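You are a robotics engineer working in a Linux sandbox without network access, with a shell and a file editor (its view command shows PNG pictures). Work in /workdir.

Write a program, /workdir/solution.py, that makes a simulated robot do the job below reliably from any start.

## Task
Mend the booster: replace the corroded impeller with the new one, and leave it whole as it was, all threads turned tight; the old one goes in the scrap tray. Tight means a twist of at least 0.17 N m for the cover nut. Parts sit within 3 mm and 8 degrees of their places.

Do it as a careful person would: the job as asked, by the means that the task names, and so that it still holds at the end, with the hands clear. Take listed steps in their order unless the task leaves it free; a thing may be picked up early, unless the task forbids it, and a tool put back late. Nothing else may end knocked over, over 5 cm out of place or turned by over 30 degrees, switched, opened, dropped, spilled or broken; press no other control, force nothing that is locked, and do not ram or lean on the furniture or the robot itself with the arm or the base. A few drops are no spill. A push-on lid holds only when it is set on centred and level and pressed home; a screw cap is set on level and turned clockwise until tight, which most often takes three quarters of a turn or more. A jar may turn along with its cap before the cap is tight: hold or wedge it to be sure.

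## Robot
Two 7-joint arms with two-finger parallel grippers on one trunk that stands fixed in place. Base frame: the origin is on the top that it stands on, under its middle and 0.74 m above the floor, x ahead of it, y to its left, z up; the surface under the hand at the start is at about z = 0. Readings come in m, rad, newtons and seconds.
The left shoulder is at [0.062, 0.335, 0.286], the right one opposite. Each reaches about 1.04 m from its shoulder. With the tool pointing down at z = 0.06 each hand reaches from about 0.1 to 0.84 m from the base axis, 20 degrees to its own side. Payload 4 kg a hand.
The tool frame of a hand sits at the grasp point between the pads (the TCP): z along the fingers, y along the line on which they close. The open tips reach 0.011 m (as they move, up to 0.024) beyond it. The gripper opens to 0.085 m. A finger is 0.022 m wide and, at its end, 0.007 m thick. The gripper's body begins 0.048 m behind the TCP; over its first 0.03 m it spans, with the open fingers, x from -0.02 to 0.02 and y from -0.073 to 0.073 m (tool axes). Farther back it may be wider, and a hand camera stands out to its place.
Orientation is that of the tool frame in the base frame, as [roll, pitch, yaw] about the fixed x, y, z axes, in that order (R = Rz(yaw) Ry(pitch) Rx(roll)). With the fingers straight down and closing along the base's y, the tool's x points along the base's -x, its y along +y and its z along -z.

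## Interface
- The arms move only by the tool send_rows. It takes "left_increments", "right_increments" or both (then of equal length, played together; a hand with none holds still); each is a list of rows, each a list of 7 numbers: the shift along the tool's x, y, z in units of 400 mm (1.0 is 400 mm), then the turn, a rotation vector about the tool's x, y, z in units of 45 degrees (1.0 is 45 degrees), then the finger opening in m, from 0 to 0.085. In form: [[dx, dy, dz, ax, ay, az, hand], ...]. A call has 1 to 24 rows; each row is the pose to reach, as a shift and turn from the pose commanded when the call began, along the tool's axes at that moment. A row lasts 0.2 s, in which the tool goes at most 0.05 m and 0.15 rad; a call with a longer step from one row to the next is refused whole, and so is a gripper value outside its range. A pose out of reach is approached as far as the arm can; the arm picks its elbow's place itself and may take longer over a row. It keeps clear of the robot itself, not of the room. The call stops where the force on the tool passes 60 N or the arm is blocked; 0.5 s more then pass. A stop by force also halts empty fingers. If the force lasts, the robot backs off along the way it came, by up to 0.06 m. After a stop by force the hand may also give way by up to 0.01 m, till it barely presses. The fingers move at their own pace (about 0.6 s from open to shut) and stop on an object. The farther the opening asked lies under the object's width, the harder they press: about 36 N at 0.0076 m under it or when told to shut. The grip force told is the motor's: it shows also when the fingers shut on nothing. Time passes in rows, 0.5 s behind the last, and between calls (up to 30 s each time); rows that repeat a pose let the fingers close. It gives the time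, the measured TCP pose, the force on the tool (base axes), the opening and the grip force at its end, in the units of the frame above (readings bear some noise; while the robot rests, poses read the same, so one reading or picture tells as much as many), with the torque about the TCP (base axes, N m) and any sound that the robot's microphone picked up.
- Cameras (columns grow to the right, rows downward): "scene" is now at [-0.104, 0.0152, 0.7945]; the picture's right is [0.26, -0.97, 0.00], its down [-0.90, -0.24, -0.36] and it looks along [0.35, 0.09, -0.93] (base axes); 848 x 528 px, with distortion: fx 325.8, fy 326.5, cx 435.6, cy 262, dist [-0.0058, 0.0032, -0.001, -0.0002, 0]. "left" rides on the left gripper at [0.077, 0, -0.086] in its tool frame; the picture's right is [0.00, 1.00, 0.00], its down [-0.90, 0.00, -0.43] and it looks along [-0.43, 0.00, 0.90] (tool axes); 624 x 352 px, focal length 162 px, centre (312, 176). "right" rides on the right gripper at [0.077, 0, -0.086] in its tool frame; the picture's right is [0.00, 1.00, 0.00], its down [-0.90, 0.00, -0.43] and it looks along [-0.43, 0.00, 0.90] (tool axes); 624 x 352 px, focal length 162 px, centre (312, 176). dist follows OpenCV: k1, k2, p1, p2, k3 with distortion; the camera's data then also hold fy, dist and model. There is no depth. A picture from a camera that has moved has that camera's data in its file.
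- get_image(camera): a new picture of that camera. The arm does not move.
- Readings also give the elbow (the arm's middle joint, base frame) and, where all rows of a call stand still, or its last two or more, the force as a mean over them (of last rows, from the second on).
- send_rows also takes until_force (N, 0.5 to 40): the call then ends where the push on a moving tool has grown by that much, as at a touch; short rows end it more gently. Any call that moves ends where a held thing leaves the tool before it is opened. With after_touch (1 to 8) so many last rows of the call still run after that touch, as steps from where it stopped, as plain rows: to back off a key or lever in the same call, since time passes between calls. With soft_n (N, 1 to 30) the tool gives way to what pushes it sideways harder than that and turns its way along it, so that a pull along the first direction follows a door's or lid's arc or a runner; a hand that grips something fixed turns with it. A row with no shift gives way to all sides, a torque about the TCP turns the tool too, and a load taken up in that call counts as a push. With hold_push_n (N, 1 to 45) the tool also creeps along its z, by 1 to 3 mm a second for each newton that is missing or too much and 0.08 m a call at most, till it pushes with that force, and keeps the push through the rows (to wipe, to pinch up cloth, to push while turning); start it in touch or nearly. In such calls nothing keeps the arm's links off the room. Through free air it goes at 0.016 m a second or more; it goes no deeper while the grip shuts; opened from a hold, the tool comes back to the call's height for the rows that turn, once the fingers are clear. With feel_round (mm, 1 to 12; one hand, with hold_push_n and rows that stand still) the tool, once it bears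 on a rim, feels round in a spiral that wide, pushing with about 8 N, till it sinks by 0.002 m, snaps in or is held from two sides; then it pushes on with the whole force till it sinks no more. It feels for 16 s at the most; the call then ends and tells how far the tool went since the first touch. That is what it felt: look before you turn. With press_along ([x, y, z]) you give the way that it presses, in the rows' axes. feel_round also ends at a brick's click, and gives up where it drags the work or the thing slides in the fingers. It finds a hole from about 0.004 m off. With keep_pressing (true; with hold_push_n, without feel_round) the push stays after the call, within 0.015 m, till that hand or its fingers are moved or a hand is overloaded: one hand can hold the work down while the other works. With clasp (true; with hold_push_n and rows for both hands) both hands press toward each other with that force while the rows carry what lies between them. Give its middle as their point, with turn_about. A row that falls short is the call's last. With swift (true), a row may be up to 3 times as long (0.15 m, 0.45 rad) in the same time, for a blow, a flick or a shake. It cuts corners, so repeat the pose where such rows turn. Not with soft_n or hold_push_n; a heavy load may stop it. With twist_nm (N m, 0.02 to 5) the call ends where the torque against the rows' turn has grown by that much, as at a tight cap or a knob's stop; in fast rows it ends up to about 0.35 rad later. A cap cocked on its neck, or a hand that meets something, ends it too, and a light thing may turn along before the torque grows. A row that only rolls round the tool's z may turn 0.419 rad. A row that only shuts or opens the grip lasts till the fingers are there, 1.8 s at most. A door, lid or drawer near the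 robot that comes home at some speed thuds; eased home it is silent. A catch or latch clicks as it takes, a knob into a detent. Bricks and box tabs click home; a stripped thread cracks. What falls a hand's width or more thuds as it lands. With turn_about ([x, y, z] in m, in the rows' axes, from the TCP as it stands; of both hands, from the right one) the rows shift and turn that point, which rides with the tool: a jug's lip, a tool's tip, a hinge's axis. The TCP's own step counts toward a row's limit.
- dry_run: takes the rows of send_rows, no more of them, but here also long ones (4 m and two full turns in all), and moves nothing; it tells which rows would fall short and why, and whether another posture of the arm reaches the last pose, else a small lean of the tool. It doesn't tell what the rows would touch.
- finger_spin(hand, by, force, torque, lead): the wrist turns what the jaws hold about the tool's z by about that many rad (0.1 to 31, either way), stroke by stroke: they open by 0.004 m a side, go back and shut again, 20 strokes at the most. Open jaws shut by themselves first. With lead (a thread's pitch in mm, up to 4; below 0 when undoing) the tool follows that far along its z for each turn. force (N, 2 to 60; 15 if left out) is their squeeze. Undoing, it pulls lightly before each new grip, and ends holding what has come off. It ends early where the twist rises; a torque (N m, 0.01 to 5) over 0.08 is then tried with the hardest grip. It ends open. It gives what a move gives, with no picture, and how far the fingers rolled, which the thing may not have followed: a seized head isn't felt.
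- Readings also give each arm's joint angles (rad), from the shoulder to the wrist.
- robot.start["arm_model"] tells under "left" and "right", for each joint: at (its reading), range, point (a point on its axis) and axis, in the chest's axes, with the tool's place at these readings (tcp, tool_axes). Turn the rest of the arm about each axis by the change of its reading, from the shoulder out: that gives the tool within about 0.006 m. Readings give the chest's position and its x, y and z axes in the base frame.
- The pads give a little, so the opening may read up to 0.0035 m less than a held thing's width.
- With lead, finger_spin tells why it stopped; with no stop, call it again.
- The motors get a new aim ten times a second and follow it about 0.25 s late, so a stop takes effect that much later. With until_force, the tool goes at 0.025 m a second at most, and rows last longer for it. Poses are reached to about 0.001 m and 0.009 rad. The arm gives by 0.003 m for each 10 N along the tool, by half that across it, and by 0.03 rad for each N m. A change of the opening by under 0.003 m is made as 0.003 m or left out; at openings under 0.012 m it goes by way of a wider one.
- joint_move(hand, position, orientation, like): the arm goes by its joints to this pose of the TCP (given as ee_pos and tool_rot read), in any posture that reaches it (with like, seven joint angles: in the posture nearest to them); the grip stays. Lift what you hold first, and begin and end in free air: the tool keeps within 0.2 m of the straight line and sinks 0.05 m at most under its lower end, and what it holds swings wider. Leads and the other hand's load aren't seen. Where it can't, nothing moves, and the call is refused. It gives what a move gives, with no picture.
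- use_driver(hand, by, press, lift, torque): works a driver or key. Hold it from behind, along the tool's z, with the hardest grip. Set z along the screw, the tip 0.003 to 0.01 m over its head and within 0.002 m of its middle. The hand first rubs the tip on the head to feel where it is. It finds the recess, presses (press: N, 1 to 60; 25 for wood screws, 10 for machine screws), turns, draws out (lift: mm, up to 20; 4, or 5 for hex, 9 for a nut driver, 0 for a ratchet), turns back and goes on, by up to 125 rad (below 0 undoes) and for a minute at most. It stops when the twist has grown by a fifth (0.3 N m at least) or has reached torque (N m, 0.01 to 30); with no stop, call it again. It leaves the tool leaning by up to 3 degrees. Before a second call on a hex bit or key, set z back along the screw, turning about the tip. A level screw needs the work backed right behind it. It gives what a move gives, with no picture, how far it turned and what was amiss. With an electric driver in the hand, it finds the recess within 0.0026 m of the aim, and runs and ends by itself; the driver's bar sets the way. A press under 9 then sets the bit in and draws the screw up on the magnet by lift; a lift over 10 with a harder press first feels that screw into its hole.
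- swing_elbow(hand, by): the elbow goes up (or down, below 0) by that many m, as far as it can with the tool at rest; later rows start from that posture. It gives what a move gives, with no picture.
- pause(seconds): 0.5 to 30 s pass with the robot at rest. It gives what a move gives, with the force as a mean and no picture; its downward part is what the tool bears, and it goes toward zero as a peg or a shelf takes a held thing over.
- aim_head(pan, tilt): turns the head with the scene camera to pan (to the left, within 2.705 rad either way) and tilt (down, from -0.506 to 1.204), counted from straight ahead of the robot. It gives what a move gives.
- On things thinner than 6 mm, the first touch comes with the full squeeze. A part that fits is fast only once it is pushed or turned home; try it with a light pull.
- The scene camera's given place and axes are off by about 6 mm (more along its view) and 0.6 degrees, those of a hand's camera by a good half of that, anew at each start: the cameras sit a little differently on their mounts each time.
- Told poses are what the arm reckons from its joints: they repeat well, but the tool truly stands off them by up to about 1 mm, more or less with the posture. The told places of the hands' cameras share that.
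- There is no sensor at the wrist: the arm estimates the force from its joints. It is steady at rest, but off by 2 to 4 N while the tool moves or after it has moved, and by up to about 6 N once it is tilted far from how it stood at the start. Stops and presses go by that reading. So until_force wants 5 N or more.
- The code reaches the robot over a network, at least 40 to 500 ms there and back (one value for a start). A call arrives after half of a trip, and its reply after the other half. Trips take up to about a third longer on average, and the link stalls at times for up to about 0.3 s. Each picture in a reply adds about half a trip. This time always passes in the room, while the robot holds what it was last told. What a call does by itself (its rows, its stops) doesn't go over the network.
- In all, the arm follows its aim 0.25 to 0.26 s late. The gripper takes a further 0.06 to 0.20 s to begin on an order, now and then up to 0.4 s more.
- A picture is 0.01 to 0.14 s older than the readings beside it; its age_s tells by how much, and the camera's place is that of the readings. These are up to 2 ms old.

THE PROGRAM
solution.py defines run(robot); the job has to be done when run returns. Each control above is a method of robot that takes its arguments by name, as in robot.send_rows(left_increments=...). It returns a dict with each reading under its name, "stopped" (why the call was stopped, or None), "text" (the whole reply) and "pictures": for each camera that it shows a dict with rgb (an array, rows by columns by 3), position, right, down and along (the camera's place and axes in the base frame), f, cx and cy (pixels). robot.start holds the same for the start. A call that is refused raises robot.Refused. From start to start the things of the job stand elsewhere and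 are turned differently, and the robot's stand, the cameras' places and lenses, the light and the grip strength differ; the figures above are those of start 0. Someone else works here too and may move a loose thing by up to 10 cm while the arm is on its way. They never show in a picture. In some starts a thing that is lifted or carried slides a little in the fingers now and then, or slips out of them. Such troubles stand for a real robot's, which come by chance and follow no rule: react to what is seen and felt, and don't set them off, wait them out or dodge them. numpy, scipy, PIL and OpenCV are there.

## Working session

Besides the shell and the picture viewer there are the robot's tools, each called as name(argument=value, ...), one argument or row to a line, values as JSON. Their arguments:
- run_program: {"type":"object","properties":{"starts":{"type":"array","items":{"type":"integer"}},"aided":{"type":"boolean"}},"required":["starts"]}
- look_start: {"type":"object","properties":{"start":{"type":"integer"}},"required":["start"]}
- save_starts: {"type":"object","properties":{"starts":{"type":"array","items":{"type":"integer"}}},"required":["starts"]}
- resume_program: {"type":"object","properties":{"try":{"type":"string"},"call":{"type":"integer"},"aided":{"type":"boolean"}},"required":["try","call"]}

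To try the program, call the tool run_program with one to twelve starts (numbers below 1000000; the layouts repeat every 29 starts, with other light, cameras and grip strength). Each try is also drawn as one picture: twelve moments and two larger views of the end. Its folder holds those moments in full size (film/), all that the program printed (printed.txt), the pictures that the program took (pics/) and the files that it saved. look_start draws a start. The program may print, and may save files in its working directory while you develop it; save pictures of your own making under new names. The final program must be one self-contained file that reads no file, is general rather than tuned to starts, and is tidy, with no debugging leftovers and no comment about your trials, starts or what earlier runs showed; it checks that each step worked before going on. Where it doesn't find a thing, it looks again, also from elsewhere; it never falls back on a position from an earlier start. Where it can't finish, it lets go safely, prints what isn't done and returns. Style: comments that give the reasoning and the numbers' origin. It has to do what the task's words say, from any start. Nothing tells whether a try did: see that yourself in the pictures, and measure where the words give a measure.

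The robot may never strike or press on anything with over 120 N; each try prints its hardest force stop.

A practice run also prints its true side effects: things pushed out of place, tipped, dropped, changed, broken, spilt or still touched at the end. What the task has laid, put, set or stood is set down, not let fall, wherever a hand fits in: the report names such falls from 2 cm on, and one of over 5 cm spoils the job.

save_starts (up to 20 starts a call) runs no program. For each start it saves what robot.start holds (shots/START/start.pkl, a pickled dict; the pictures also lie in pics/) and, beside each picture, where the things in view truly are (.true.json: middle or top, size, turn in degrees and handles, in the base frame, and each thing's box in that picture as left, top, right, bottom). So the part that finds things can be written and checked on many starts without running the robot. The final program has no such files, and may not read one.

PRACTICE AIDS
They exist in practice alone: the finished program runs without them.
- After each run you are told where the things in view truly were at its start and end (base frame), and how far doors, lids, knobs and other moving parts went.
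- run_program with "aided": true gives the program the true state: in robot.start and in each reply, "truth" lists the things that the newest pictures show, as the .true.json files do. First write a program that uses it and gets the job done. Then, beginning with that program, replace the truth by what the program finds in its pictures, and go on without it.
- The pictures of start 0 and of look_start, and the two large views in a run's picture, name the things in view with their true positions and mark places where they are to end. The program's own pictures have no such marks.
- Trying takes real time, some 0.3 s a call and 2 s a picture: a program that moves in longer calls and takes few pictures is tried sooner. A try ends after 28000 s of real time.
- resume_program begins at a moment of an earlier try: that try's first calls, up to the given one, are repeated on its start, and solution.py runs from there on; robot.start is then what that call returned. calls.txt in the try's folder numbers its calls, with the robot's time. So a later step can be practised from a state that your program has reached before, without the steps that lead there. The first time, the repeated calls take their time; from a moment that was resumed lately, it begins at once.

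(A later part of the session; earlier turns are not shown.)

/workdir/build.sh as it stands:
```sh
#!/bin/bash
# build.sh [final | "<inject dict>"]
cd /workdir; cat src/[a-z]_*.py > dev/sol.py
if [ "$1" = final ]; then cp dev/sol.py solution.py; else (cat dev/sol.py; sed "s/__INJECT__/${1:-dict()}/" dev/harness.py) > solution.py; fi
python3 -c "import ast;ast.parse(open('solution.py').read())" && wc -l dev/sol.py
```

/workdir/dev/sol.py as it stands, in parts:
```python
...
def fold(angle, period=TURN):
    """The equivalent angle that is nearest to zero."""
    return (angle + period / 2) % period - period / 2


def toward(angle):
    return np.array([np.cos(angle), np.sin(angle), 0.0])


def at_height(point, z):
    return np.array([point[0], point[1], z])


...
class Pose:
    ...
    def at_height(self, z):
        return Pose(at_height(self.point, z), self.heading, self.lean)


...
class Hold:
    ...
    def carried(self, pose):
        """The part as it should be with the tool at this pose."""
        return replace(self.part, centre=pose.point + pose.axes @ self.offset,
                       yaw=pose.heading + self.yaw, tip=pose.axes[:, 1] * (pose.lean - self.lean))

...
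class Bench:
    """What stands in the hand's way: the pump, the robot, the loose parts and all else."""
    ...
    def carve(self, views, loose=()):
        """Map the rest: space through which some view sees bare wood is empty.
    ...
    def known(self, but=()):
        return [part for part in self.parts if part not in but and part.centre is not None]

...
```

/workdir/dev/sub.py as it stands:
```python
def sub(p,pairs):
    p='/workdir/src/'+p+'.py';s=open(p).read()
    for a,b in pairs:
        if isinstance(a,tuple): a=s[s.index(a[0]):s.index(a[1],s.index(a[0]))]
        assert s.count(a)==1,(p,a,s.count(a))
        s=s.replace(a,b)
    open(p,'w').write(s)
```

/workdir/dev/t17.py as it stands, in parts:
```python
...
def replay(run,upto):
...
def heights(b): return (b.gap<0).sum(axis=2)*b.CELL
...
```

View /workdir/v/a.png

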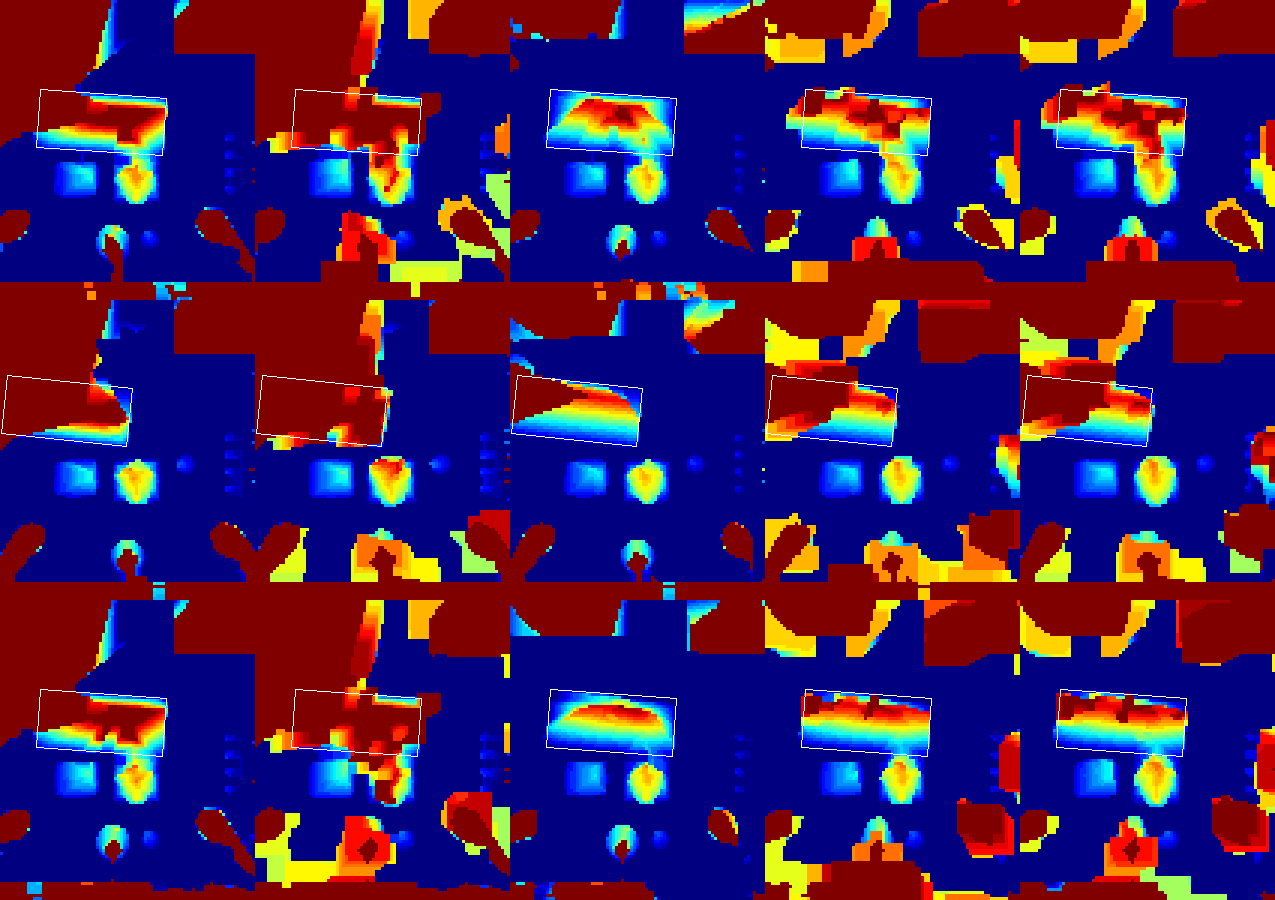

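```bash
cd /workdir/dev && python3 - <<'E'
from sub import sub
sub('c_arm',[(("        levels = (np.arange(self.LAYERS + 10)","    def known("),
'''        # A leaflet's top corners hang free, 7 cm from its struts, but above its own foot.
        levels = (np.arange(self.LAYERS) + 0.5) * self.CELL
        solid = ndimage.binary_dilation(levels < heights[..., None], np.ones((3, 3, 3)), 7,
                                        mask=~self.empty & (heights[..., None] > 0))
        under = np.cumsum(solid[..., ::-1], axis=2)[..., ::-1] > 0
        free = np.pad(~under, ((0, 0), (0, 0), (0, 10)), constant_values=True)
        self.gap = (ndimage.distance_transform_edt(free) - 0.5) * self.CELL

'''),
('''            part, self.hold = self.hold.part, None
            part.centre = at_height(self.pose.point, part.kind.height / 2)
''','''            part, last, self.hold = self.hold.part, self.hold.carried(self.pose), None
            part.centre, part.yaw = at_height(last.centre, part.kind.height / 2), last.yaw
''')])
sub('d_job',[("            part.centre, part.yaw, part.tip = found.centre, found.yaw, found.tip\n",
"            part.centre, part.tip = found.centre, found.tip\n            part.yaw += fold(found.yaw - part.yaw, part.kind.period)\n")])
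E
cd .. && ./build.sh && cd dev && cat > t20.py <<'E'
from t17 import *
import time
def plate(run):
    for n,T in pickle.load(open('/workdir/runs/%s/truths.pkl'%run,'rb')):
        for t in T:
            if t['name']=='leaflet' and t['centre'][0]<0.6 and t['centre'][1]>-0.2: return t
rows=[[],[]]
for run,upto in [a.split(':') for a in sys.argv[1:]]:
    axis,V=replay(run,int(upto));t=plate(run)
    for row,VV in zip(rows,([v for c,v in V if c=='survey'],[v for c,v in V])):
        b=Bench(axis,0.0,[np.array([.062,.335,.286]),np.array([.062,-.335,.286])],[]);b.carve(VV);t0=time.time();b.carve([]);dt=time.time()-t0;h=heights(b)
        im=cv2.applyColorMap(cv2.resize((h[::-1,::-1][10:110,25:110]/0.3*255).astype(np.uint8),None,fx=3,fy=3,interpolation=0),cv2.COLORMAP_JET)
        a=np.radians(t['yaw']);P=[np.array(t['centre'])+sx*t['size'][0]/2*toward(a)+sy*t['size'][1]/2*toward(a+np.pi/2) for sx,sy in((1,1),(1,-1),(-1,-1),(-1,1))]
        px=[((140.5-(p[1]-b.cells[0,0,1])/.01-25)*3,(140.5-(p[0]-b.cells[0,0,0])/.01-10)*3) for p in P]
        cv2.polylines(im,[np.array(px,np.int32)],True,(255,255,255),1);row.append(im)
print(dt);cv2.imwrite('/workdir/v/a.png',np.vstack([np.hstack(r) for r in rows]))
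E
python3 t20.py 024_start64:350 021_start2:270 023_start6:440 024_start65:600 024_start63:300
```

```text
1523 dev/sol.py
0.08031249046325684
```

View /workdir/v/a.png

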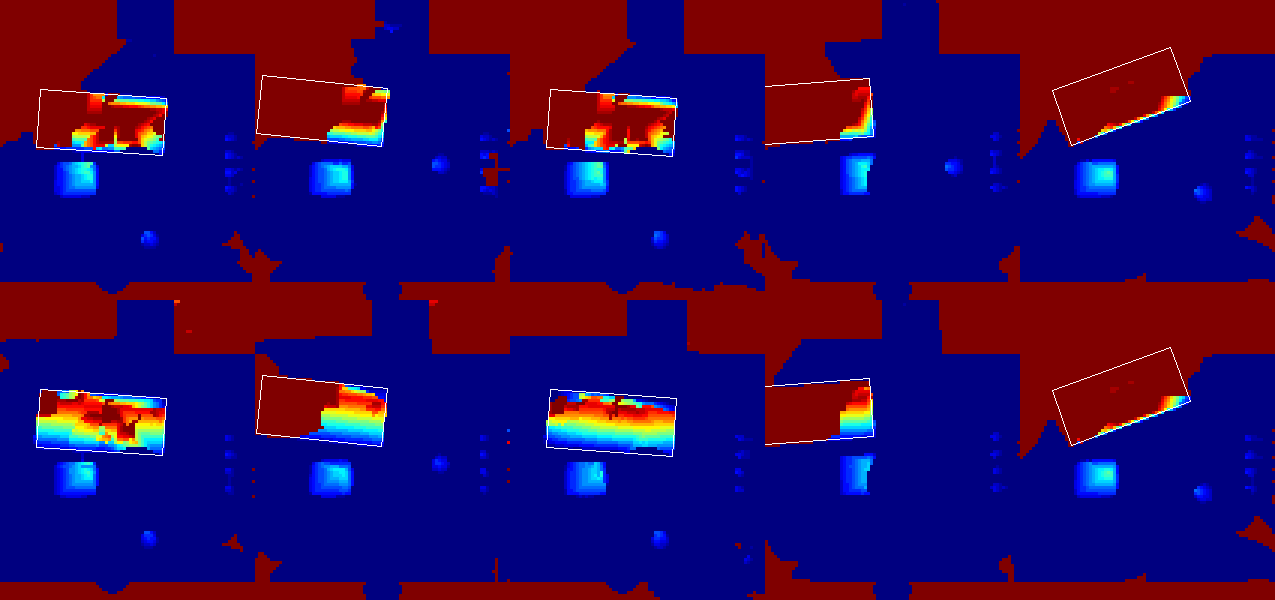

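run_program(
  starts=[64,70,71,72,73,74,75,76,77,78,79,80],
  aided=true,
)

```text
start 64: the program ran to its end; ended at 1279 s after 576 calls; force stops 0; side effects: none; picture: runs/025_start64/film.png
truly, at the start (base frame, m): new impeller middle [0.003, -0.126, 0.012], turned 123.0 degrees; pump cover middle [0.189, -0.08, 0.166], turned -90.0 degrees; cover nut middle [0.227, -0.127, 0.167], turned -90.0 degrees; cover nut middle [0.227, -0.033, 0.167], turned -90.0 degrees; cover nut middle [0.146, -0.08, 0.167], turned -90.0 degrees; booster scrap top [0.21, 0.12, 0.004], turned -90.0 degrees; leaflet middle [0.396, 0.036, 0.133], turned -94.0 degrees
truly, at the end (base frame, m): new impeller middle [0.2, -0.08, 0.153], turned -179.0 degrees; pump cover middle [0.19, -0.079, 0.166], turned -90.0 degrees; cover nut middle [0.227, -0.127, 0.167], turned 14.0 degrees; cover nut middle [0.227, -0.033, 0.167], turned -68.0 degrees; cover nut middle [0.146, -0.08, 0.167], turned 55.0 degrees; corroded impeller middle [0.21, 0.12, 0.016], turned -108.0 degrees; booster scrap top [0.21, 0.12, 0.004], turned -90.0 degrees; white slat middle [0.365, -0.535, 0.033], turned -90.0 degrees; green slat middle [0.323, -0.535, 0.033], turned -90.0 degrees; thumb nut middle [0.346, -0.392, 0.008], turned -90.0 degrees; white slat middle [0.281, -0.535, 0.033], turned -90.0 degrees; thumb nut middle [0.289, -0.392, 0.008], turned -90.0 degrees; white slat middle [0.239, -0.535, 0.033], turned -90.0 degrees; thumb nut middle [0.232, -0.392, 0.008], turned -90.0 degrees
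262 new impeller lies where the hand cannot get at it; The booster is mended.
clock 1279.2

start 70: the program ran to its end; ended at 1286 s after 696 calls; force stops 0; side effects: none; picture: runs/025_start70/film.png
truly, at the start (base frame, m): new impeller middle [0.122, -0.147, 0.012], turned 91.0 degrees; pump cover middle [0.239, -0.03, 0.166], turned -90.0 degrees; cover nut middle [0.277, -0.077, 0.167], turned -90.0 degrees; cover nut middle [0.277, 0.017, 0.167], turned -90.0 degrees; cover nut middle [0.196, -0.03, 0.167], turned -90.0 degrees; booster scrap top [0.26, 0.17, 0.004], turned -90.0 degrees; leaflet middle [0.522, 0.24, 0.133], turned -104.0 degrees; scrap tray middle [0.26, 0.17, 0.014], turned -90.0 degrees; thumb nut middle [0.339, -0.342, 0.008], turned -90.0 degrees; thumb nut middle [0.282, -0.342, 0.008], turned -90.0 degrees; thumb nut middle [0.396, -0.342, 0.008], turned -90.0 degrees; thumb nut middle [0.225, -0.342, 0.008], turned -90.0 degrees
truly, at the end (base frame, m): new impeller middle [0.25, -0.03, 0.153], turned 91.0 degrees; pump cover middle [0.24, -0.029, 0.166], turned -90.0 degrees; cover nut middle [0.277, -0.077, 0.167], turned 104.0 degrees; cover nut middle [0.277, 0.017, 0.167], turned 115.0 degrees; cover nut middle [0.196, -0.03, 0.167], turned 130.0 degrees; corroded impeller middle [0.242, 0.18, 0.016], turned 149.0 degrees; booster scrap top [0.261, 0.172, 0.004], turned -90.0 degrees; green slat middle [0.373, -0.485, 0.033], turned -90.0 degrees; white slat middle [0.415, -0.485, 0.033], turned -90.0 degrees; white slat middle [0.331, -0.485, 0.033], turned -90.0 degrees; white slat middle [0.289, -0.485, 0.033], turned -90.0 degrees; leaflet middle [0.522, 0.24, 0.133], turned -104.0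 degrees; green slat middle [0.247, -0.485, 0.033], turned -90.0 degrees; thumb nut middle [0.396, -0.342, 0.008], turned -90.0 degrees; slat board middle [0.31, -0.485, 0.009], turned -90.0 degrees; thumb nut middle [0.339, -0.342, 0.008], turned -90.0 degrees
171 third nut slipped out of the hand; 215 cover slipped out of the hand; 259 corroded impeller slipped out of the hand; 473 new impeller slid in the fingers; The booster is mended.
clock 1286.0

start 71: the program ran to its end; ended at 1028 s after 452 calls; force stops 0; side effects: none; picture: runs/025_start71/film.png
truly, at the start (base frame, m): new impeller middle [0.23, -0.215, 0.012], turned -46.0 degrees; pump cover middle [0.189, -0.08, 0.166], turned -90.0 degrees; cover nut middle [0.227, -0.127, 0.167], turned -90.0 degrees; cover nut middle [0.227, -0.033, 0.167], turned -90.0 degrees; cover nut middle [0.146, -0.08, 0.167], turned -90.0 degrees; booster scrap top [0.21, 0.12, 0.004], turned -90.0 degrees; white slat middle [0.365, -0.535, 0.033], turned -90.0 degrees; thumb nut middle [0.346, -0.392, 0.008], turned -90.0 degrees; green slat middle [0.323, -0.535, 0.033], turned -90.0 degrees; leaflet middle [0.488, 0.171, 0.133], turned -92.0 degrees; thumb nut middle [0.289, -0.392, 0.008], turned -90.0 degrees; white slat middle [0.281, -0.535, 0.033], turned -90.0 degrees; leaflet middle [0.726, -0.425, 0.133], turned 90.0 degrees; white slat middle [0.239, -0.535, 0.033], turned -90.0 degrees; thumb nut middle [0.232, -0.392, 0.008], turned -90.0 degrees; slat board middle [0.26, -0.535, 0.009], turned -90.0 degrees
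truly, at the end (base frame, m): new impeller middle [0.2, -0.08, 0.153], turned 1.0 degrees; pump cover middle [0.19, -0.079, 0.166], turned -90.0 degrees; cover nut middle [0.227, -0.127, 0.167], turned 132.0 degrees; cover nut middle [0.227, -0.033, 0.167], turned 91.0 degrees; cover nut middle [0.146, -0.08, 0.167], turned -148.0 degrees; corroded impeller middle [0.211, 0.122, 0.016], turned -109.0 degrees; booster scrap top [0.21, 0.12, 0.004], turned -90.0 degrees; white slat middle [0.365, -0.535, 0.033], turned -90.0 degrees; green slat middle [0.323, -0.535, 0.033], turned -90.0 degrees; white slat middle [0.281, -0.535, 0.033], turned -90.0 degrees; thumb nut middle [0.346, -0.392, 0.008], turned -90.0 degrees; thumb nut middle [0.289, -0.392, 0.008], turned -90.0 degrees; white slat middle [0.239, -0.535, 0.033], turned -90.0 degrees; leaflet middle [0.488, 0.171, 0.133], turned -92.0 degrees; thumb nut middle [0.232, -0.392, 0.008], turned -90.0 degrees; slat board middle [0.26, -0.535, 0.009], turned -90.0 degrees
362 third nut slid in the fingers; The booster is mended.
clock 1028.1

start 72: the program ran to its end; ended at 1241 s after 570 calls; force stops 0; side effects: none; picture: runs/025_start72/film.png
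truly, at the start (base frame, m): new impeller middle [0.144, -0.218, 0.012], turned 107.0 degrees; pump cover middle [0.189, -0.08, 0.166], turned -90.0 degrees; cover nut middle [0.227, -0.127, 0.167], turned -90.0 degrees; cover nut middle [0.227, -0.033, 0.167], turned -90.0 degrees; cover nut middle [0.146, -0.08, 0.167], turned -90.0 degrees; booster scrap top [0.21, 0.12, 0.004], turned -90.0 degrees; leaflet middle [0.483, 0.171, 0.133], turned -75.0 degrees
truly, at the end (base frame, m): new impeller middle [0.2, -0.08, 0.153], turned 180.0 degrees; pump cover middle [0.19, -0.08, 0.166], turned -90.0 degrees; cover nut middle [0.227, -0.127, 0.167], turned 174.0 degrees; cover nut middle [0.227, -0.033, 0.167], turned -76.0 degrees; cover nut middle [0.146, -0.08, 0.167], turned 99.0 degrees; corroded impeller middle [0.211, 0.124, 0.016], turned -108.0 degrees; booster scrap top [0.21, 0.12, 0.004], turned -90.0 degrees; white slat middle [0.365, -0.535, 0.033], turned -90.0 degrees; green slat middle [0.323, -0.535, 0.033], turned -90.0 degrees; thumb nut middle [0.346, -0.392, 0.008], turned -90.0 degrees; white slat middle [0.281, -0.535, 0.033], turned -90.0 degrees; thumb nut middle [0.289, -0.392, 0.008], turned -90.0 degrees; white slat middle [0.239, -0.535, 0.033], turned -90.0 degrees; leaflet middle [0.483, 0.171, 0.133], turned -75.0 degrees; thumb nut middle [0.232, -0.392, 0.008], turned -90.0 degrees
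242 new impeller slid in the fingers; 373 second nut is not between the fingers; 421 second nut slipped out of the hand; The booster is mended.
clock 1240.7

start 73: the program ran to its end; ended at 1087 s after 463 calls; force stops 0; side effects: none; picture: runs/025_start73/film.png
truly, at the start (base frame, m): new impeller middle [0.039, -0.104, 0.012], turned 117.0 degrees; pump cover middle [0.189, -0.08, 0.166], turned -90.0 degrees; cover nut middle [0.227, -0.127, 0.167], turned -90.0 degrees; cover nut middle [0.227, -0.033, 0.167], turned -90.0 degrees; cover nut middle [0.146, -0.08, 0.167], turned -90.0 degrees; booster scrap top [0.21, 0.12, 0.004], turned -90.0 degrees; leaflet middle [0.559, 0.065, 0.133], turned -89.0 degrees; thumb nut middle [0.346, -0.392, 0.008], turned -90.0 degrees; white slat middle [0.365, -0.535, 0.033], turned -90.0 degrees; leaflet middle [0.726, -0.425, 0.133], turned 90.0 degrees; green slat middle [0.323, -0.535, 0.033], turned -90.0 degrees; thumb nut middle [0.289, -0.392, 0.008], turned -90.0 degrees; white slat middle [0.281, -0.535, 0.033], turned -90.0 degrees; thumb nut middle [0.232, -0.392, 0.008], turned -90.0 degrees; white slat middle [0.239, -0.535, 0.033], turned -90.0 degrees; slat board middle [0.26, -0.535, 0.009], turned -90.0 degrees
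truly, at the end (base frame, m): pump cover middle [0.19, -0.08, 0.166], turned -90.0 degrees; cover nut middle [0.227, -0.127, 0.167], turned 54.0 degrees; cover nut middle [0.227, -0.033, 0.167], turned 64.0 degrees; cover nut middle [0.146, -0.08, 0.167], turned 119.0 degrees; corroded impeller middle [0.211, 0.12, 0.016], turned -108.0 degrees; booster scrap top [0.21, 0.12, 0.004], turned -90.0 degrees; white slat middle [0.365, -0.535, 0.033], turned -90.0 degrees; green slat middle [0.323, -0.535, 0.033], turned -90.0 degrees; white slat middle [0.281, -0.535, 0.033], turned -90.0 degrees; thumb nut middle [0.346, -0.392, 0.008], turned -90.0 degrees; thumb nut middle [0.289, -0.392, 0.008], turned -90.0 degrees; white slat middle [0.239, -0.535, 0.033], turned -90.0 degrees; thumb nut middle [0.232, -0.392, 0.008], turned -90.0 degrees; slat board middle [0.26, -0.535, 0.009], turned -90.0 degrees
233 new impeller is not between the fingers; The booster is mended.
clock 1087.3

start 74: the program ran to its end; ended at 1234 s after 573 calls; force stops 0; side effects: none; picture: runs/025_start74/film.png
truly, at the start (base frame, m): new impeller middle [0.136, -0.012, 0.012], turned 132.0 degrees; pump cover middle [0.239, -0.08, 0.166], turned -90.0 degrees; cover nut middle [0.277, -0.127, 0.167], turned -90.0 degrees; cover nut middle [0.277, -0.033, 0.167], turned -90.0 degrees; cover nut middle [0.196, -0.08, 0.167], turned -90.0 degrees; booster scrap top [0.26, 0.12, 0.004], turned -90.0 degrees; leaflet middle [0.453, 0.098, 0.133], turned -88.0 degrees; scrap tray middle [0.26, 0.12, 0.014], turned -90.0 degrees
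truly, at the end (base frame, m): pump cover middle [0.24, -0.08, 0.166], turned -90.0 degrees; cover nut middle [0.277, -0.127, 0.167], turned -1.0 degrees; cover nut middle [0.277, -0.033, 0.167], turned 132.0 degrees; cover nut middle [0.196, -0.08, 0.167], turned 130.0 degrees; corroded impeller middle [0.261, 0.119, 0.016], turned -116.0 degrees; booster scrap top [0.26, 0.12, 0.004], turned -90.0 degrees; green slat middle [0.373, -0.535, 0.033], turned -90.0 degrees; white slat middle [0.415, -0.535, 0.033], turned -90.0 degrees; white slat middle [0.331, -0.535, 0.033], turned -90.0 degrees; thumb nut middle [0.396, -0.392, 0.008], turned -90.0 degrees; white slat middle [0.289, -0.535, 0.033], turned -90.0 degrees; thumb nut middle [0.339, -0.392, 0.008], turned -90.0 degrees; green slat middle [0.247, -0.535, 0.033], turned -90.0 degrees; thumb nut middle [0.282, -0.392, 0.008], turned -90.0 degrees; slat board middle [0.31, -0.535, 0.009], turned -90.0 degrees; white slat middle [0.205, -0.535, 0.033], turned -90.0 degrees
264 corroded impeller slipped out of the hand; 461 third nut slid in the fingers; The booster is mended.
clock 1233.9

start 75: the program ran to its end; ended at 1021 s after 401 calls; force stops 0; side effects: none; picture: runs/025_start75/film.png
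truly, at the start (base frame, m): new impeller middle [0.09, -0.13, 0.012], turned -62.0 degrees; pump cover middle [0.239, -0.03, 0.166], turned -90.0 degrees; cover nut middle [0.277, -0.077, 0.167], turned -90.0 degrees; cover nut middle [0.277, 0.017, 0.167], turned -90.0 degrees; cover nut middle [0.196, -0.03, 0.167], turned -90.0 degrees; booster scrap top [0.26, 0.17, 0.004], turned -90.0 degrees; leaflet middle [0.51, 0.19, 0.133], turned -90.0 degrees; scrap tray middle [0.26, 0.17, 0.014], turned -90.0 degrees
truly, at the end (base frame, m): new impeller middle [0.25, -0.03, 0.153], turned -90.0 degrees; pump cover middle [0.24, -0.03, 0.166], turned -90.0 degrees; cover nut middle [0.277, -0.077, 0.167], turned 76.0 degrees; cover nut middle [0.277, 0.017, 0.167], turned -150.0 degrees; cover nut middle [0.196, -0.03, 0.167], turned 96.0 degrees; corroded impeller middle [0.261, 0.171, 0.016], turned -112.0 degrees; booster scrap top [0.26, 0.17, 0.004], turned -90.0 degrees; green slat middle [0.373, -0.485, 0.033], turned -90.0 degrees; white slat middle [0.415, -0.485, 0.033], turned -90.0 degrees; white slat middle [0.331, -0.485, 0.033], turned -90.0 degrees; white slat middle [0.289, -0.485, 0.033], turned -90.0 degrees; green slat middle [0.247, -0.485, 0.033], turned -90.0 degrees; thumb nut middle [0.396, -0.342, 0.008], turned -90.0 degrees; slat board middle [0.31, -0.485, 0.009], turned -90.0 degrees; thumb nut middle [0.339, -0.342, 0.008], turned -90.0 degrees; leaflet middle [0.51, 0.19, 0.133], turned -90.0 degrees
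The booster is mended.
clock 1020.8

start 76: the program ran to its end; ended at 926 s after 400 calls; force stops 0; side effects: none; picture: runs/025_start76/film.png
truly, at the start (base frame, m): new impeller middle [0.209, -0.158, 0.012], turned 76.0 degrees; pump cover middle [0.239, -0.03, 0.166], turned -90.0 degrees; cover nut middle [0.277, -0.077, 0.167], turned -90.0 degrees; cover nut middle [0.277, 0.017, 0.167], turned -90.0 degrees; cover nut middle [0.196, -0.03, 0.167], turned -90.0 degrees; booster scrap top [0.262, 0.105, 0.004], turned 180.0 degrees; leaflet middle [0.511, 0.19, 0.133], turned -87.0 degrees; thumb nut middle [0.339, -0.342, 0.008], turned -90.0 degrees; thumb nut middle [0.282, -0.342, 0.008], turned -90.0 degrees; thumb nut middle [0.396, -0.342, 0.008], turned -90.0 degrees; thumb nut middle [0.225, -0.342, 0.008], turned -90.0 degrees; scrap tray middle [0.262, 0.105, 0.014], turned 180.0 degrees
truly, at the end (base frame, m): new impeller middle [0.25, -0.03, 0.153], turned -179.0 degrees; pump cover middle [0.239, -0.029, 0.166], turned -90.0 degrees; cover nut middle [0.277, -0.077, 0.167], turned 83.0 degrees; cover nut middle [0.277, 0.017, 0.167], turned -156.0 degrees; cover nut middle [0.196, -0.03, 0.167], turned 93.0 degrees; corroded impeller middle [0.262, 0.102, 0.016], turned -115.0 degrees; booster scrap top [0.262, 0.105, 0.004], turned 180.0 degrees; green slat middle [0.373, -0.485, 0.033], turned -90.0 degrees; white slat middle [0.415, -0.485, 0.033], turned -90.0 degrees; white slat middle [0.331, -0.485, 0.033], turned -90.0 degrees; white slat middle [0.289, -0.485, 0.033], turned -90.0 degrees; green slat middle [0.247, -0.485, 0.033], turned -90.0 degrees; thumb nut middle [0.396, -0.342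, 0.008], turned -90.0 degrees; slat board middle [0.31, -0.485, 0.009], turned -90.0 degrees; thumb nut middle [0.339, -0.342, 0.008], turned -90.0 degrees; leaflet middle [0.511, 0.19, 0.133], turned -87.0 degrees
The booster is mended.
clock 925.7

start 77: the program ran to its end; ended at 884 s after 382 calls; force stops 0; side effects: none; picture: runs/025_start77/film.png
truly, at the start (base frame, m): new impeller middle [0.123, -0.068, 0.012], turned -81.0 degrees; pump cover middle [0.239, -0.08, 0.166], turned -90.0 degrees; cover nut middle [0.277, -0.127, 0.167], turned -90.0 degrees; cover nut middle [0.277, -0.033, 0.167], turned -90.0 degrees; cover nut middle [0.196, -0.08, 0.167], turned -90.0 degrees; booster scrap top [0.26, 0.12, 0.004], turned -90.0 degrees; leaflet middle [0.573, 0.046, 0.133], turned -88.0 degrees; thumb nut middle [0.396, -0.392, 0.008], turned -90.0 degrees; thumb nut middle [0.339, -0.392, 0.008], turned -90.0 degrees; thumb nut middle [0.282, -0.392, 0.008], turned -90.0 degrees; thumb nut middle [0.225, -0.392, 0.008], turned -90.0 degrees; scrap tray middle [0.26, 0.12, 0.014], turned -90.0 degrees; green slat middle [0.373, -0.535, 0.033], turned -90.0 degrees; white slat middle [0.415, -0.535, 0.033], turned -90.0 degrees; white slat middle [0.331, -0.535, 0.033], turned -90.0 degrees
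truly, at the end (base frame, m): new impeller middle [0.25, -0.08, 0.153], turned -178.0 degrees; pump cover middle [0.24, -0.08, 0.166], turned -90.0 degrees; cover nut middle [0.277, -0.127, 0.167], turned 107.0 degrees; cover nut middle [0.277, -0.033, 0.167], turned 83.0 degrees; cover nut middle [0.196, -0.08, 0.167], turned 75.0 degrees; corroded impeller middle [0.26, 0.12, 0.016], turned -114.0 degrees; booster scrap top [0.26, 0.12, 0.004], turned -90.0 degrees; white slat middle [0.415, -0.535, 0.033], turned -90.0 degrees; green slat middle [0.373, -0.535, 0.033], turned -90.0 degrees; white slat middle [0.331, -0.535, 0.033], turned -90.0 degrees; thumb nut middle [0.396, -0.392, 0.008], turned -90.0 degrees; white slat middle [0.289, -0.535, 0.033], turned -90.0 degrees; thumb nut middle [0.339, -0.392, 0.008], turned -90.0 degrees; thumb nut middle [0.282, -0.392, 0.008], turned -90.0 degrees; green slat middle [0.247, -0.535, 0.033], turned -90.0 degrees; slat board middle [0.31, -0.535, 0.009], turned -90.0 degrees
The booster is mended.
clock 884.4

start 78: the program ran to its end; ended at 1118 s after 532 calls; force stops 0; side effects: none; picture: runs/025_start78/film.png
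truly, at the start (base frame, m): new impeller middle [0.127, -0.006, 0.012], turned -10.0 degrees; pump cover middle [0.239, -0.03, 0.166], turned -90.0 degrees; cover nut middle [0.277, -0.077, 0.167], turned -90.0 degrees; cover nut middle [0.277, 0.017, 0.167], turned -90.0 degrees; cover nut middle [0.196, -0.03, 0.167], turned -90.0 degrees; booster scrap top [0.26, 0.17, 0.004], turned -90.0 degrees; leaflet middle [0.475, 0.177, 0.133], turned -97.0 degrees; scrap tray middle [0.26, 0.17, 0.014], turned -90.0 degrees; thumb nut middle [0.339, -0.342, 0.008], turned -90.0 degrees; thumb nut middle [0.396, -0.342, 0.008], turned -90.0 degrees; thumb nut middle [0.282, -0.342, 0.008], turned -90.0 degrees
truly, at the end (base frame, m): new impeller middle [0.25, -0.03, 0.153], turned -90.0 degrees; pump cover middle [0.24, -0.03, 0.166], turned -90.0 degrees; cover nut middle [0.277, -0.077, 0.167], turned 124.0 degrees; cover nut middle [0.277, 0.017, 0.167], turned 91.0 degrees; cover nut middle [0.196, -0.03, 0.167], turned -134.0 degrees; corroded impeller middle [0.26, 0.169, 0.016], turned -112.0 degrees; booster scrap top [0.26, 0.17, 0.004], turned -90.0 degrees; green slat middle [0.373, -0.485, 0.033], turned -90.0 degrees; white slat middle [0.415, -0.485, 0.033], turned -90.0 degrees; white slat middle [0.331, -0.485, 0.033], turned -90.0 degrees; white slat middle [0.289, -0.485, 0.033], turned -90.0 degrees; green slat middle [0.247, -0.485, 0.033], turned -90.0 degrees; thumb nut middle [0.396, -0.342, 0.008], turned -90.0 degrees; slat board middle [0.31, -0.485, 0.009], turned -90.0 degrees; thumb nut middle [0.339, -0.342, 0.008], turned -90.0 degrees; leaflet middle [0.475, 0.177, 0.133], turned -97.0 degrees
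82 first nut slipped out of the hand; 255 new impeller slipped out of the hand; 341 first nut lies where the hand cannot get at it; The booster is mended.
clock 1117.7

start 79: the program ran to its end; ended at 1192 s after 570 calls; force stops 0; side effects: none; picture: runs/025_start79/film.png
truly, at the start (base frame, m): new impeller middle [0.214, 0.366, 0.012], turned 13.0 degrees; pump cover middle [0.24, 0.57, 0.166], turned -90.0 degrees; cover nut middle [0.277, 0.523, 0.167], turned -90.0 degrees; cover nut middle [0.277, 0.617, 0.167], turned -90.0 degrees; cover nut middle [0.196, 0.57, 0.167], turned -90.0 degrees; booster scrap top [0.26, 0.77, 0.004], turned -90.0 degrees; white slat middle [0.415, 0.115, 0.033], turned -90.0 degrees; green slat middle [0.373, 0.115, 0.033], turned -90.0 degrees; white slat middle [0.331, 0.115, 0.033], turned -90.0 degrees; white slat middle [0.289, 0.115, 0.033], turned -90.0 degrees; slat board middle [0.31, 0.115, 0.009], turned -90.0 degrees; green slat middle [0.247, 0.115, 0.033], turned -90.0 degrees; scrap tray middle [0.26, 0.77, 0.014], turned -90.0 degrees; leaflet middle [0.629, -0.2, 0.133], turned -90.0 degrees; thumb nut middle [0.396, 0.258, 0.008], turned -90.0 degrees; white slat middle [0.205, 0.115, 0.033], turned -90.0 degrees
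truly, at the end (base frame, m): pump cover middle [0.24, 0.57, 0.166], turned -90.0 degrees; cover nut middle [0.277, 0.523, 0.167], turned 101.0 degrees; cover nut middle [0.277, 0.617, 0.167], turned 174.0 degrees; cover nut middle [0.196, 0.57, 0.167], turned 65.0 degrees; corroded impeller middle [0.261, 0.766, 0.016], turned -115.0 degrees; booster scrap top [0.26, 0.77, 0.004], turned -90.0 degrees
176 third nut slipped out of the hand; 309 new impeller slipped out of the hand; 487 third nut slid in the fingers; The booster is mended.
clock 1192.4

start 80: the program ran to its end; ended at 1029 s after 397 calls; force stops 0; side effects: none; picture: runs/025_start80/film.png
truly, at the start (base frame, m): new impeller middle [0.261, -0.187, 0.012], turned 101.0 degrees; pump cover middle [0.239, -0.03, 0.166], turned -90.0 degrees; cover nut middle [0.277, -0.077, 0.167], turned -90.0 degrees; cover nut middle [0.277, 0.017, 0.167], turned -90.0 degrees; cover nut middle [0.196, -0.03, 0.167], turned -90.0 degrees; booster scrap top [0.26, 0.17, 0.004], turned -90.0 degrees; leaflet middle [0.563, 0.1, 0.133], turned -93.0 degrees; thumb nut middle [0.339, -0.342, 0.008], turned -90.0 degrees; thumb nut middle [0.282, -0.342, 0.008], turned -90.0 degrees; thumb nut middle [0.396, -0.342, 0.008], turned -90.0 degrees; scrap tray middle [0.26, 0.17, 0.014], turned -90.0 degrees; thumb nut middle [0.225, -0.342, 0.008], turned -90.0 degrees
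truly, at the end (base frame, m): new impeller middle [0.25, -0.03, 0.153], turned 180.0 degrees; pump cover middle [0.239, -0.03, 0.166], turned -90.0 degrees; cover nut middle [0.277, -0.077, 0.167], turned 51.0 degrees; cover nut middle [0.277, 0.017, 0.167], turned 143.0 degrees; cover nut middle [0.196, -0.03, 0.167], turned 49.0 degrees; corroded impeller middle [0.259, 0.168, 0.016], turned -111.0 degrees; booster scrap top [0.26, 0.17, 0.004], turned -90.0 degrees; green slat middle [0.373, -0.485, 0.033], turned -90.0 degrees; white slat middle [0.415, -0.485, 0.033], turned -90.0 degrees; white slat middle [0.331, -0.485, 0.033], turned -90.0 degrees; white slat middle [0.289, -0.485, 0.033], turned -90.0 degrees; green slat middle [0.247, -0.485, 0.033], turned -90.0 degrees; thumb nut middle [0.396, -0.342, 0.008], turned -90.0 degrees; slat board middle [0.31, -0.485, 0.009], turned -90.0 degrees; thumb nut middle [0.339, -0.342, 0.008], turned -90.0 degrees; white slat middle [0.205, -0.485, 0.033], turned -90.0 degrees
The booster is mended.
clock 1029.1
```

```bash
cd /workdir && cat build.sh && wc -l src/*.py && cat src/a_head.py
```

```text
#!/bin/bash
# build.sh [final | "<inject dict>"]
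cd /workdir; cat src/[a-z]_*.py > dev/sol.py
if [ "$1" = final ]; then cp dev/sol.py solution.py; else (cat dev/sol.py; sed "s/__INJECT__/${1:-dict()}/" dev/harness.py) > solution.py; fi
python3 -c "import ast;ast.parse(open('solution.py').read())" && wc -l dev/sol.py
  203 src/a_head.py
  321 src/b_see.py
  302 src/c_arm.py
  697 src/d_job.py
 1523 total
"""Mend the booster pump: nuts off, cover off, impellers swapped, cover on, nuts tight.

The arm nearer the pump does the whole job. It first calibrates its hand camera on the
three nuts and maps the bench. Every loose part is looked at again just before it is
gripped, measured in the hand, checked for sliding before it is fitted, and set down by
touch. Lengths are in m, angles in rad, forces in N, all in the base frame.
"""
from contextlib import suppress
from dataclasses import dataclass, field, replace
from itertools import pairwise, product

import cv2
import numpy as np
from scipy import ndimage, optimize
from scipy.spatial.transform import Rotation

UP = np.array([0.0, 0.0, 1.0])
TURN = 2 * np.pi

# The pump, as measured in rectified pictures and by touch. Heights are above the bench.
STUD_CIRCLE = 0.054     # radius on which the three studs stand
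STUD_TOP = 0.166
COVER_SEAT = 0.150      # underside of the seated cover
NUT_SEAT = 0.158        # top of the cover's plate, underside of a tight nut
IMPELLER_SEAT = 0.1415  # underside of the seated impeller
BORE = 0.0084           # side of the impellers' square bore; the shaft's is 0.008
PITCH = 0.001           # of the studs' thread
THREAD_TURNS = 6.0      # from tight to free
TRAY_FLOOR = 0.004
TRAY_RIM = 0.028

# The hand and the arm.
WIDE = 0.085            # full opening
SHUT = 0.0              # asking for this opening gives the hardest grip
PLAY = 0.014            # open fingers pass a part with half of this to spare on either side
PAD_SPOT = 0.0185       # parts are held this far beyond the TCP, 5 mm short of the tips
WRIST = 0.309           # from the TCP back to the middle of the wrist (arm model)
UPPER_ARM, FOREARM = 0.421, 0.314
REACH = (0.265, 0.70)   # from shoulder to wrist, set by the range of the elbow
TWIST = 2.3             # heading either side of neutral; joint 7 ends at 3.05
LEANS = (0.0, 0.2, 0.35, 0.5, 0.65, 0.8, 0.9, 1.05)     # any more and the hand meets the bench
HOVER = 0.06            # the last look at a part is taken this far above its grasp
SURVEYED = 0.7          # the bench is mapped and searched this far round the pump
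FLOORS = (0.0, 0.03, 0.06, 0.11, 0.15)  # what falls may land on other things, or on the pump
OVERVIEW = 0.34         # TCP height for wide looks; the leaflets are 0.265 high


@dataclass(frozen=True)
class Kind:
    """One sort of part as it lies upright: a disc, with a handle on it for the fingers."""
    colour: str
    radius: float   # of its footprint
    body: float     # radius of the disc
    ledge: float    # height of the disc, which the fingertips have to stay above
    width: float    # of the handle: the hub, the knob, the whole nut
    height: float
    hold: float     # height of the pads' spot; the tips then stay 4 mm or more over the ledge
    period: float   # it looks the same after this turn


NUT = Kind('brass', 0.0125, 0.012, 0.0, 0.0245, 0.018, 0.0125, TURN)
COVER = Kind('blue', 0.066, 0.045, 0.008, 0.032, 0.031, 0.0245, TURN / 3)
NEW_IMPELLER = Kind('brass', 0.029, 0.0285, 0.007, 0.021, 0.023, 0.017, TURN / 4)
OLD_IMPELLER = replace(NEW_IMPELLER, colour='green')
TRAY = Kind('red', 0.085, 0.06, 0.0, 0.17, TRAY_RIM, 0.0, TURN / 2)


@dataclass(eq=False)
class Part:
    """A loose thing and how it lay when it was last seen."""
    name: str
    kind: Kind
    centre: np.ndarray = None
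    yaw: float = 0.0    # of the bore's sides, or of the cover's first ear
    tip: np.ndarray = field(default_factory=lambda: np.zeros(3))    # rotation from upright

    @property
    def base(self):
        return self.rims()[..., 2].min()

    @property
    def axis(self):
        return Rotation.from_rotvec(self.tip).apply(UP)

    def on_axis(self, height):
        return self.centre + self.axis * (height - self.kind.height / 2)

    def standing_on(self, floor):
        return replace(self, centre=self.centre + UP * (floor - self.base))

    def placed(self, points):
        """Where points are that are given from the middle of its underside, were it upright."""
        turn = Rotation.from_rotvec(self.tip).as_matrix()
        return self.centre + (points - UP * self.kind.height / 2) @ turn.T

    def rims(self):
        """For each of the cylinders that make it up, points round both its ends."""
        kind = self.kind
        # A nut is a head on a collar; it takes the thread only with the collar down.
        radius, step = (0.0065, 0.004) if kind is NUT else (kind.body, kind.ledge)
        solids = [(circle(kind.width / 2), step, kind.height), (circle(radius), 0, step)]
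        if kind is COVER:
            solids += [(ear + circle(0.012), 0, step) for ear in circle(STUD_CIRCLE, 3, self.yaw)]
        return self.placed(np.array([cylinder(*solid) for solid in solids]))

    def mouths(self, top):
        """Where its holes come out, on its top or else on its underside."""
        if self.kind is COVER:
            return self.placed(circle(STUD_CIRCLE, 3, self.yaw) + UP * COVER.ledge * top)
        return self.placed(UP[None] * self.kind.height * top)


class Trouble(Exception):
    """A step did not work."""


class Lost(Trouble):
    """Neither arm finds a part where it can take it."""


class Astray(Trouble):
    """A part has fallen, is gone from its place, or cannot be taken as it lies."""

    def __init__(self, part, how):
        super().__init__(f'the {part.name} {how}')
        self.part = part


# ---------------------------------------------------------------- geometry

def fold(angle, period=TURN):
    """The equivalent angle that is nearest to zero."""
    return (angle + period / 2) % period - period / 2


def toward(angle):
    return np.array([np.cos(angle), np.sin(angle), 0.0])


def at_height(point, z):
    return np.array([point[0], point[1], z])


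def apart(a, b):
    """Distance along the bench."""
    return np.hypot(a[..., 0] - b[..., 0], a[..., 1] - b[..., 1])


def circle(radius, count=24, first=0.0):
    angles = first + np.arange(count) * TURN / count
    return radius * np.column_stack([np.cos(angles), np.sin(angles), np.zeros(count)])


def cylinder(rim, bottom, top):
    return np.vstack([rim + UP * bottom, rim + UP * top])


def square(side, yaw):
    """Points on the sides of a square, short of its corners, which blur."""
    edge = [(side / 2, along, 0.0) for along in np.linspace(-0.3, 0.3, 5) * BORE]
    return np.concatenate([Rotation.from_rotvec(UP * (yaw + k * TURN / 4)).apply(edge)
                           for k in range(4)])


def grid(centre, half, step):
    """A level square of points."""
    line = np.arange(-half, half + step / 2, step)
    x, y = np.meshgrid(line, line, indexing='ij')
    return centre + np.stack([x, y, np.zeros_like(x)], axis=-1)


def ramp(value, low, high):
    return np.clip((value - low) / (high - low), 0, 1)


def peak(scores):
    return np.unravel_index(np.argmax(scores), scores.shape)


@dataclass(frozen=True)
class Pose:
    """A pose of the tool, fingers down.

    The camera stands out toward `heading`, which is not wrapped, as the way that the
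    wrist is wound matters. `lean` tips the tool about the closing line, camera up.
    """
    point: np.ndarray
    heading: float
    lean: float = 0.0

    @property
    def axes(self):
        ahead, across = toward(self.heading), toward(self.heading - TURN / 4)
        cos, sin = np.cos(self.lean), np.sin(self.lean)
        return np.column_stack([cos * ahead + sin * UP, across, sin * ahead - cos * UP])

    def moved(self, shift, turn=0.0):
        return Pose(self.point + shift, self.heading + turn, self.lean)

    def at_height(self, z):
        return Pose(at_height(self.point, z), self.heading, self.lean)
```

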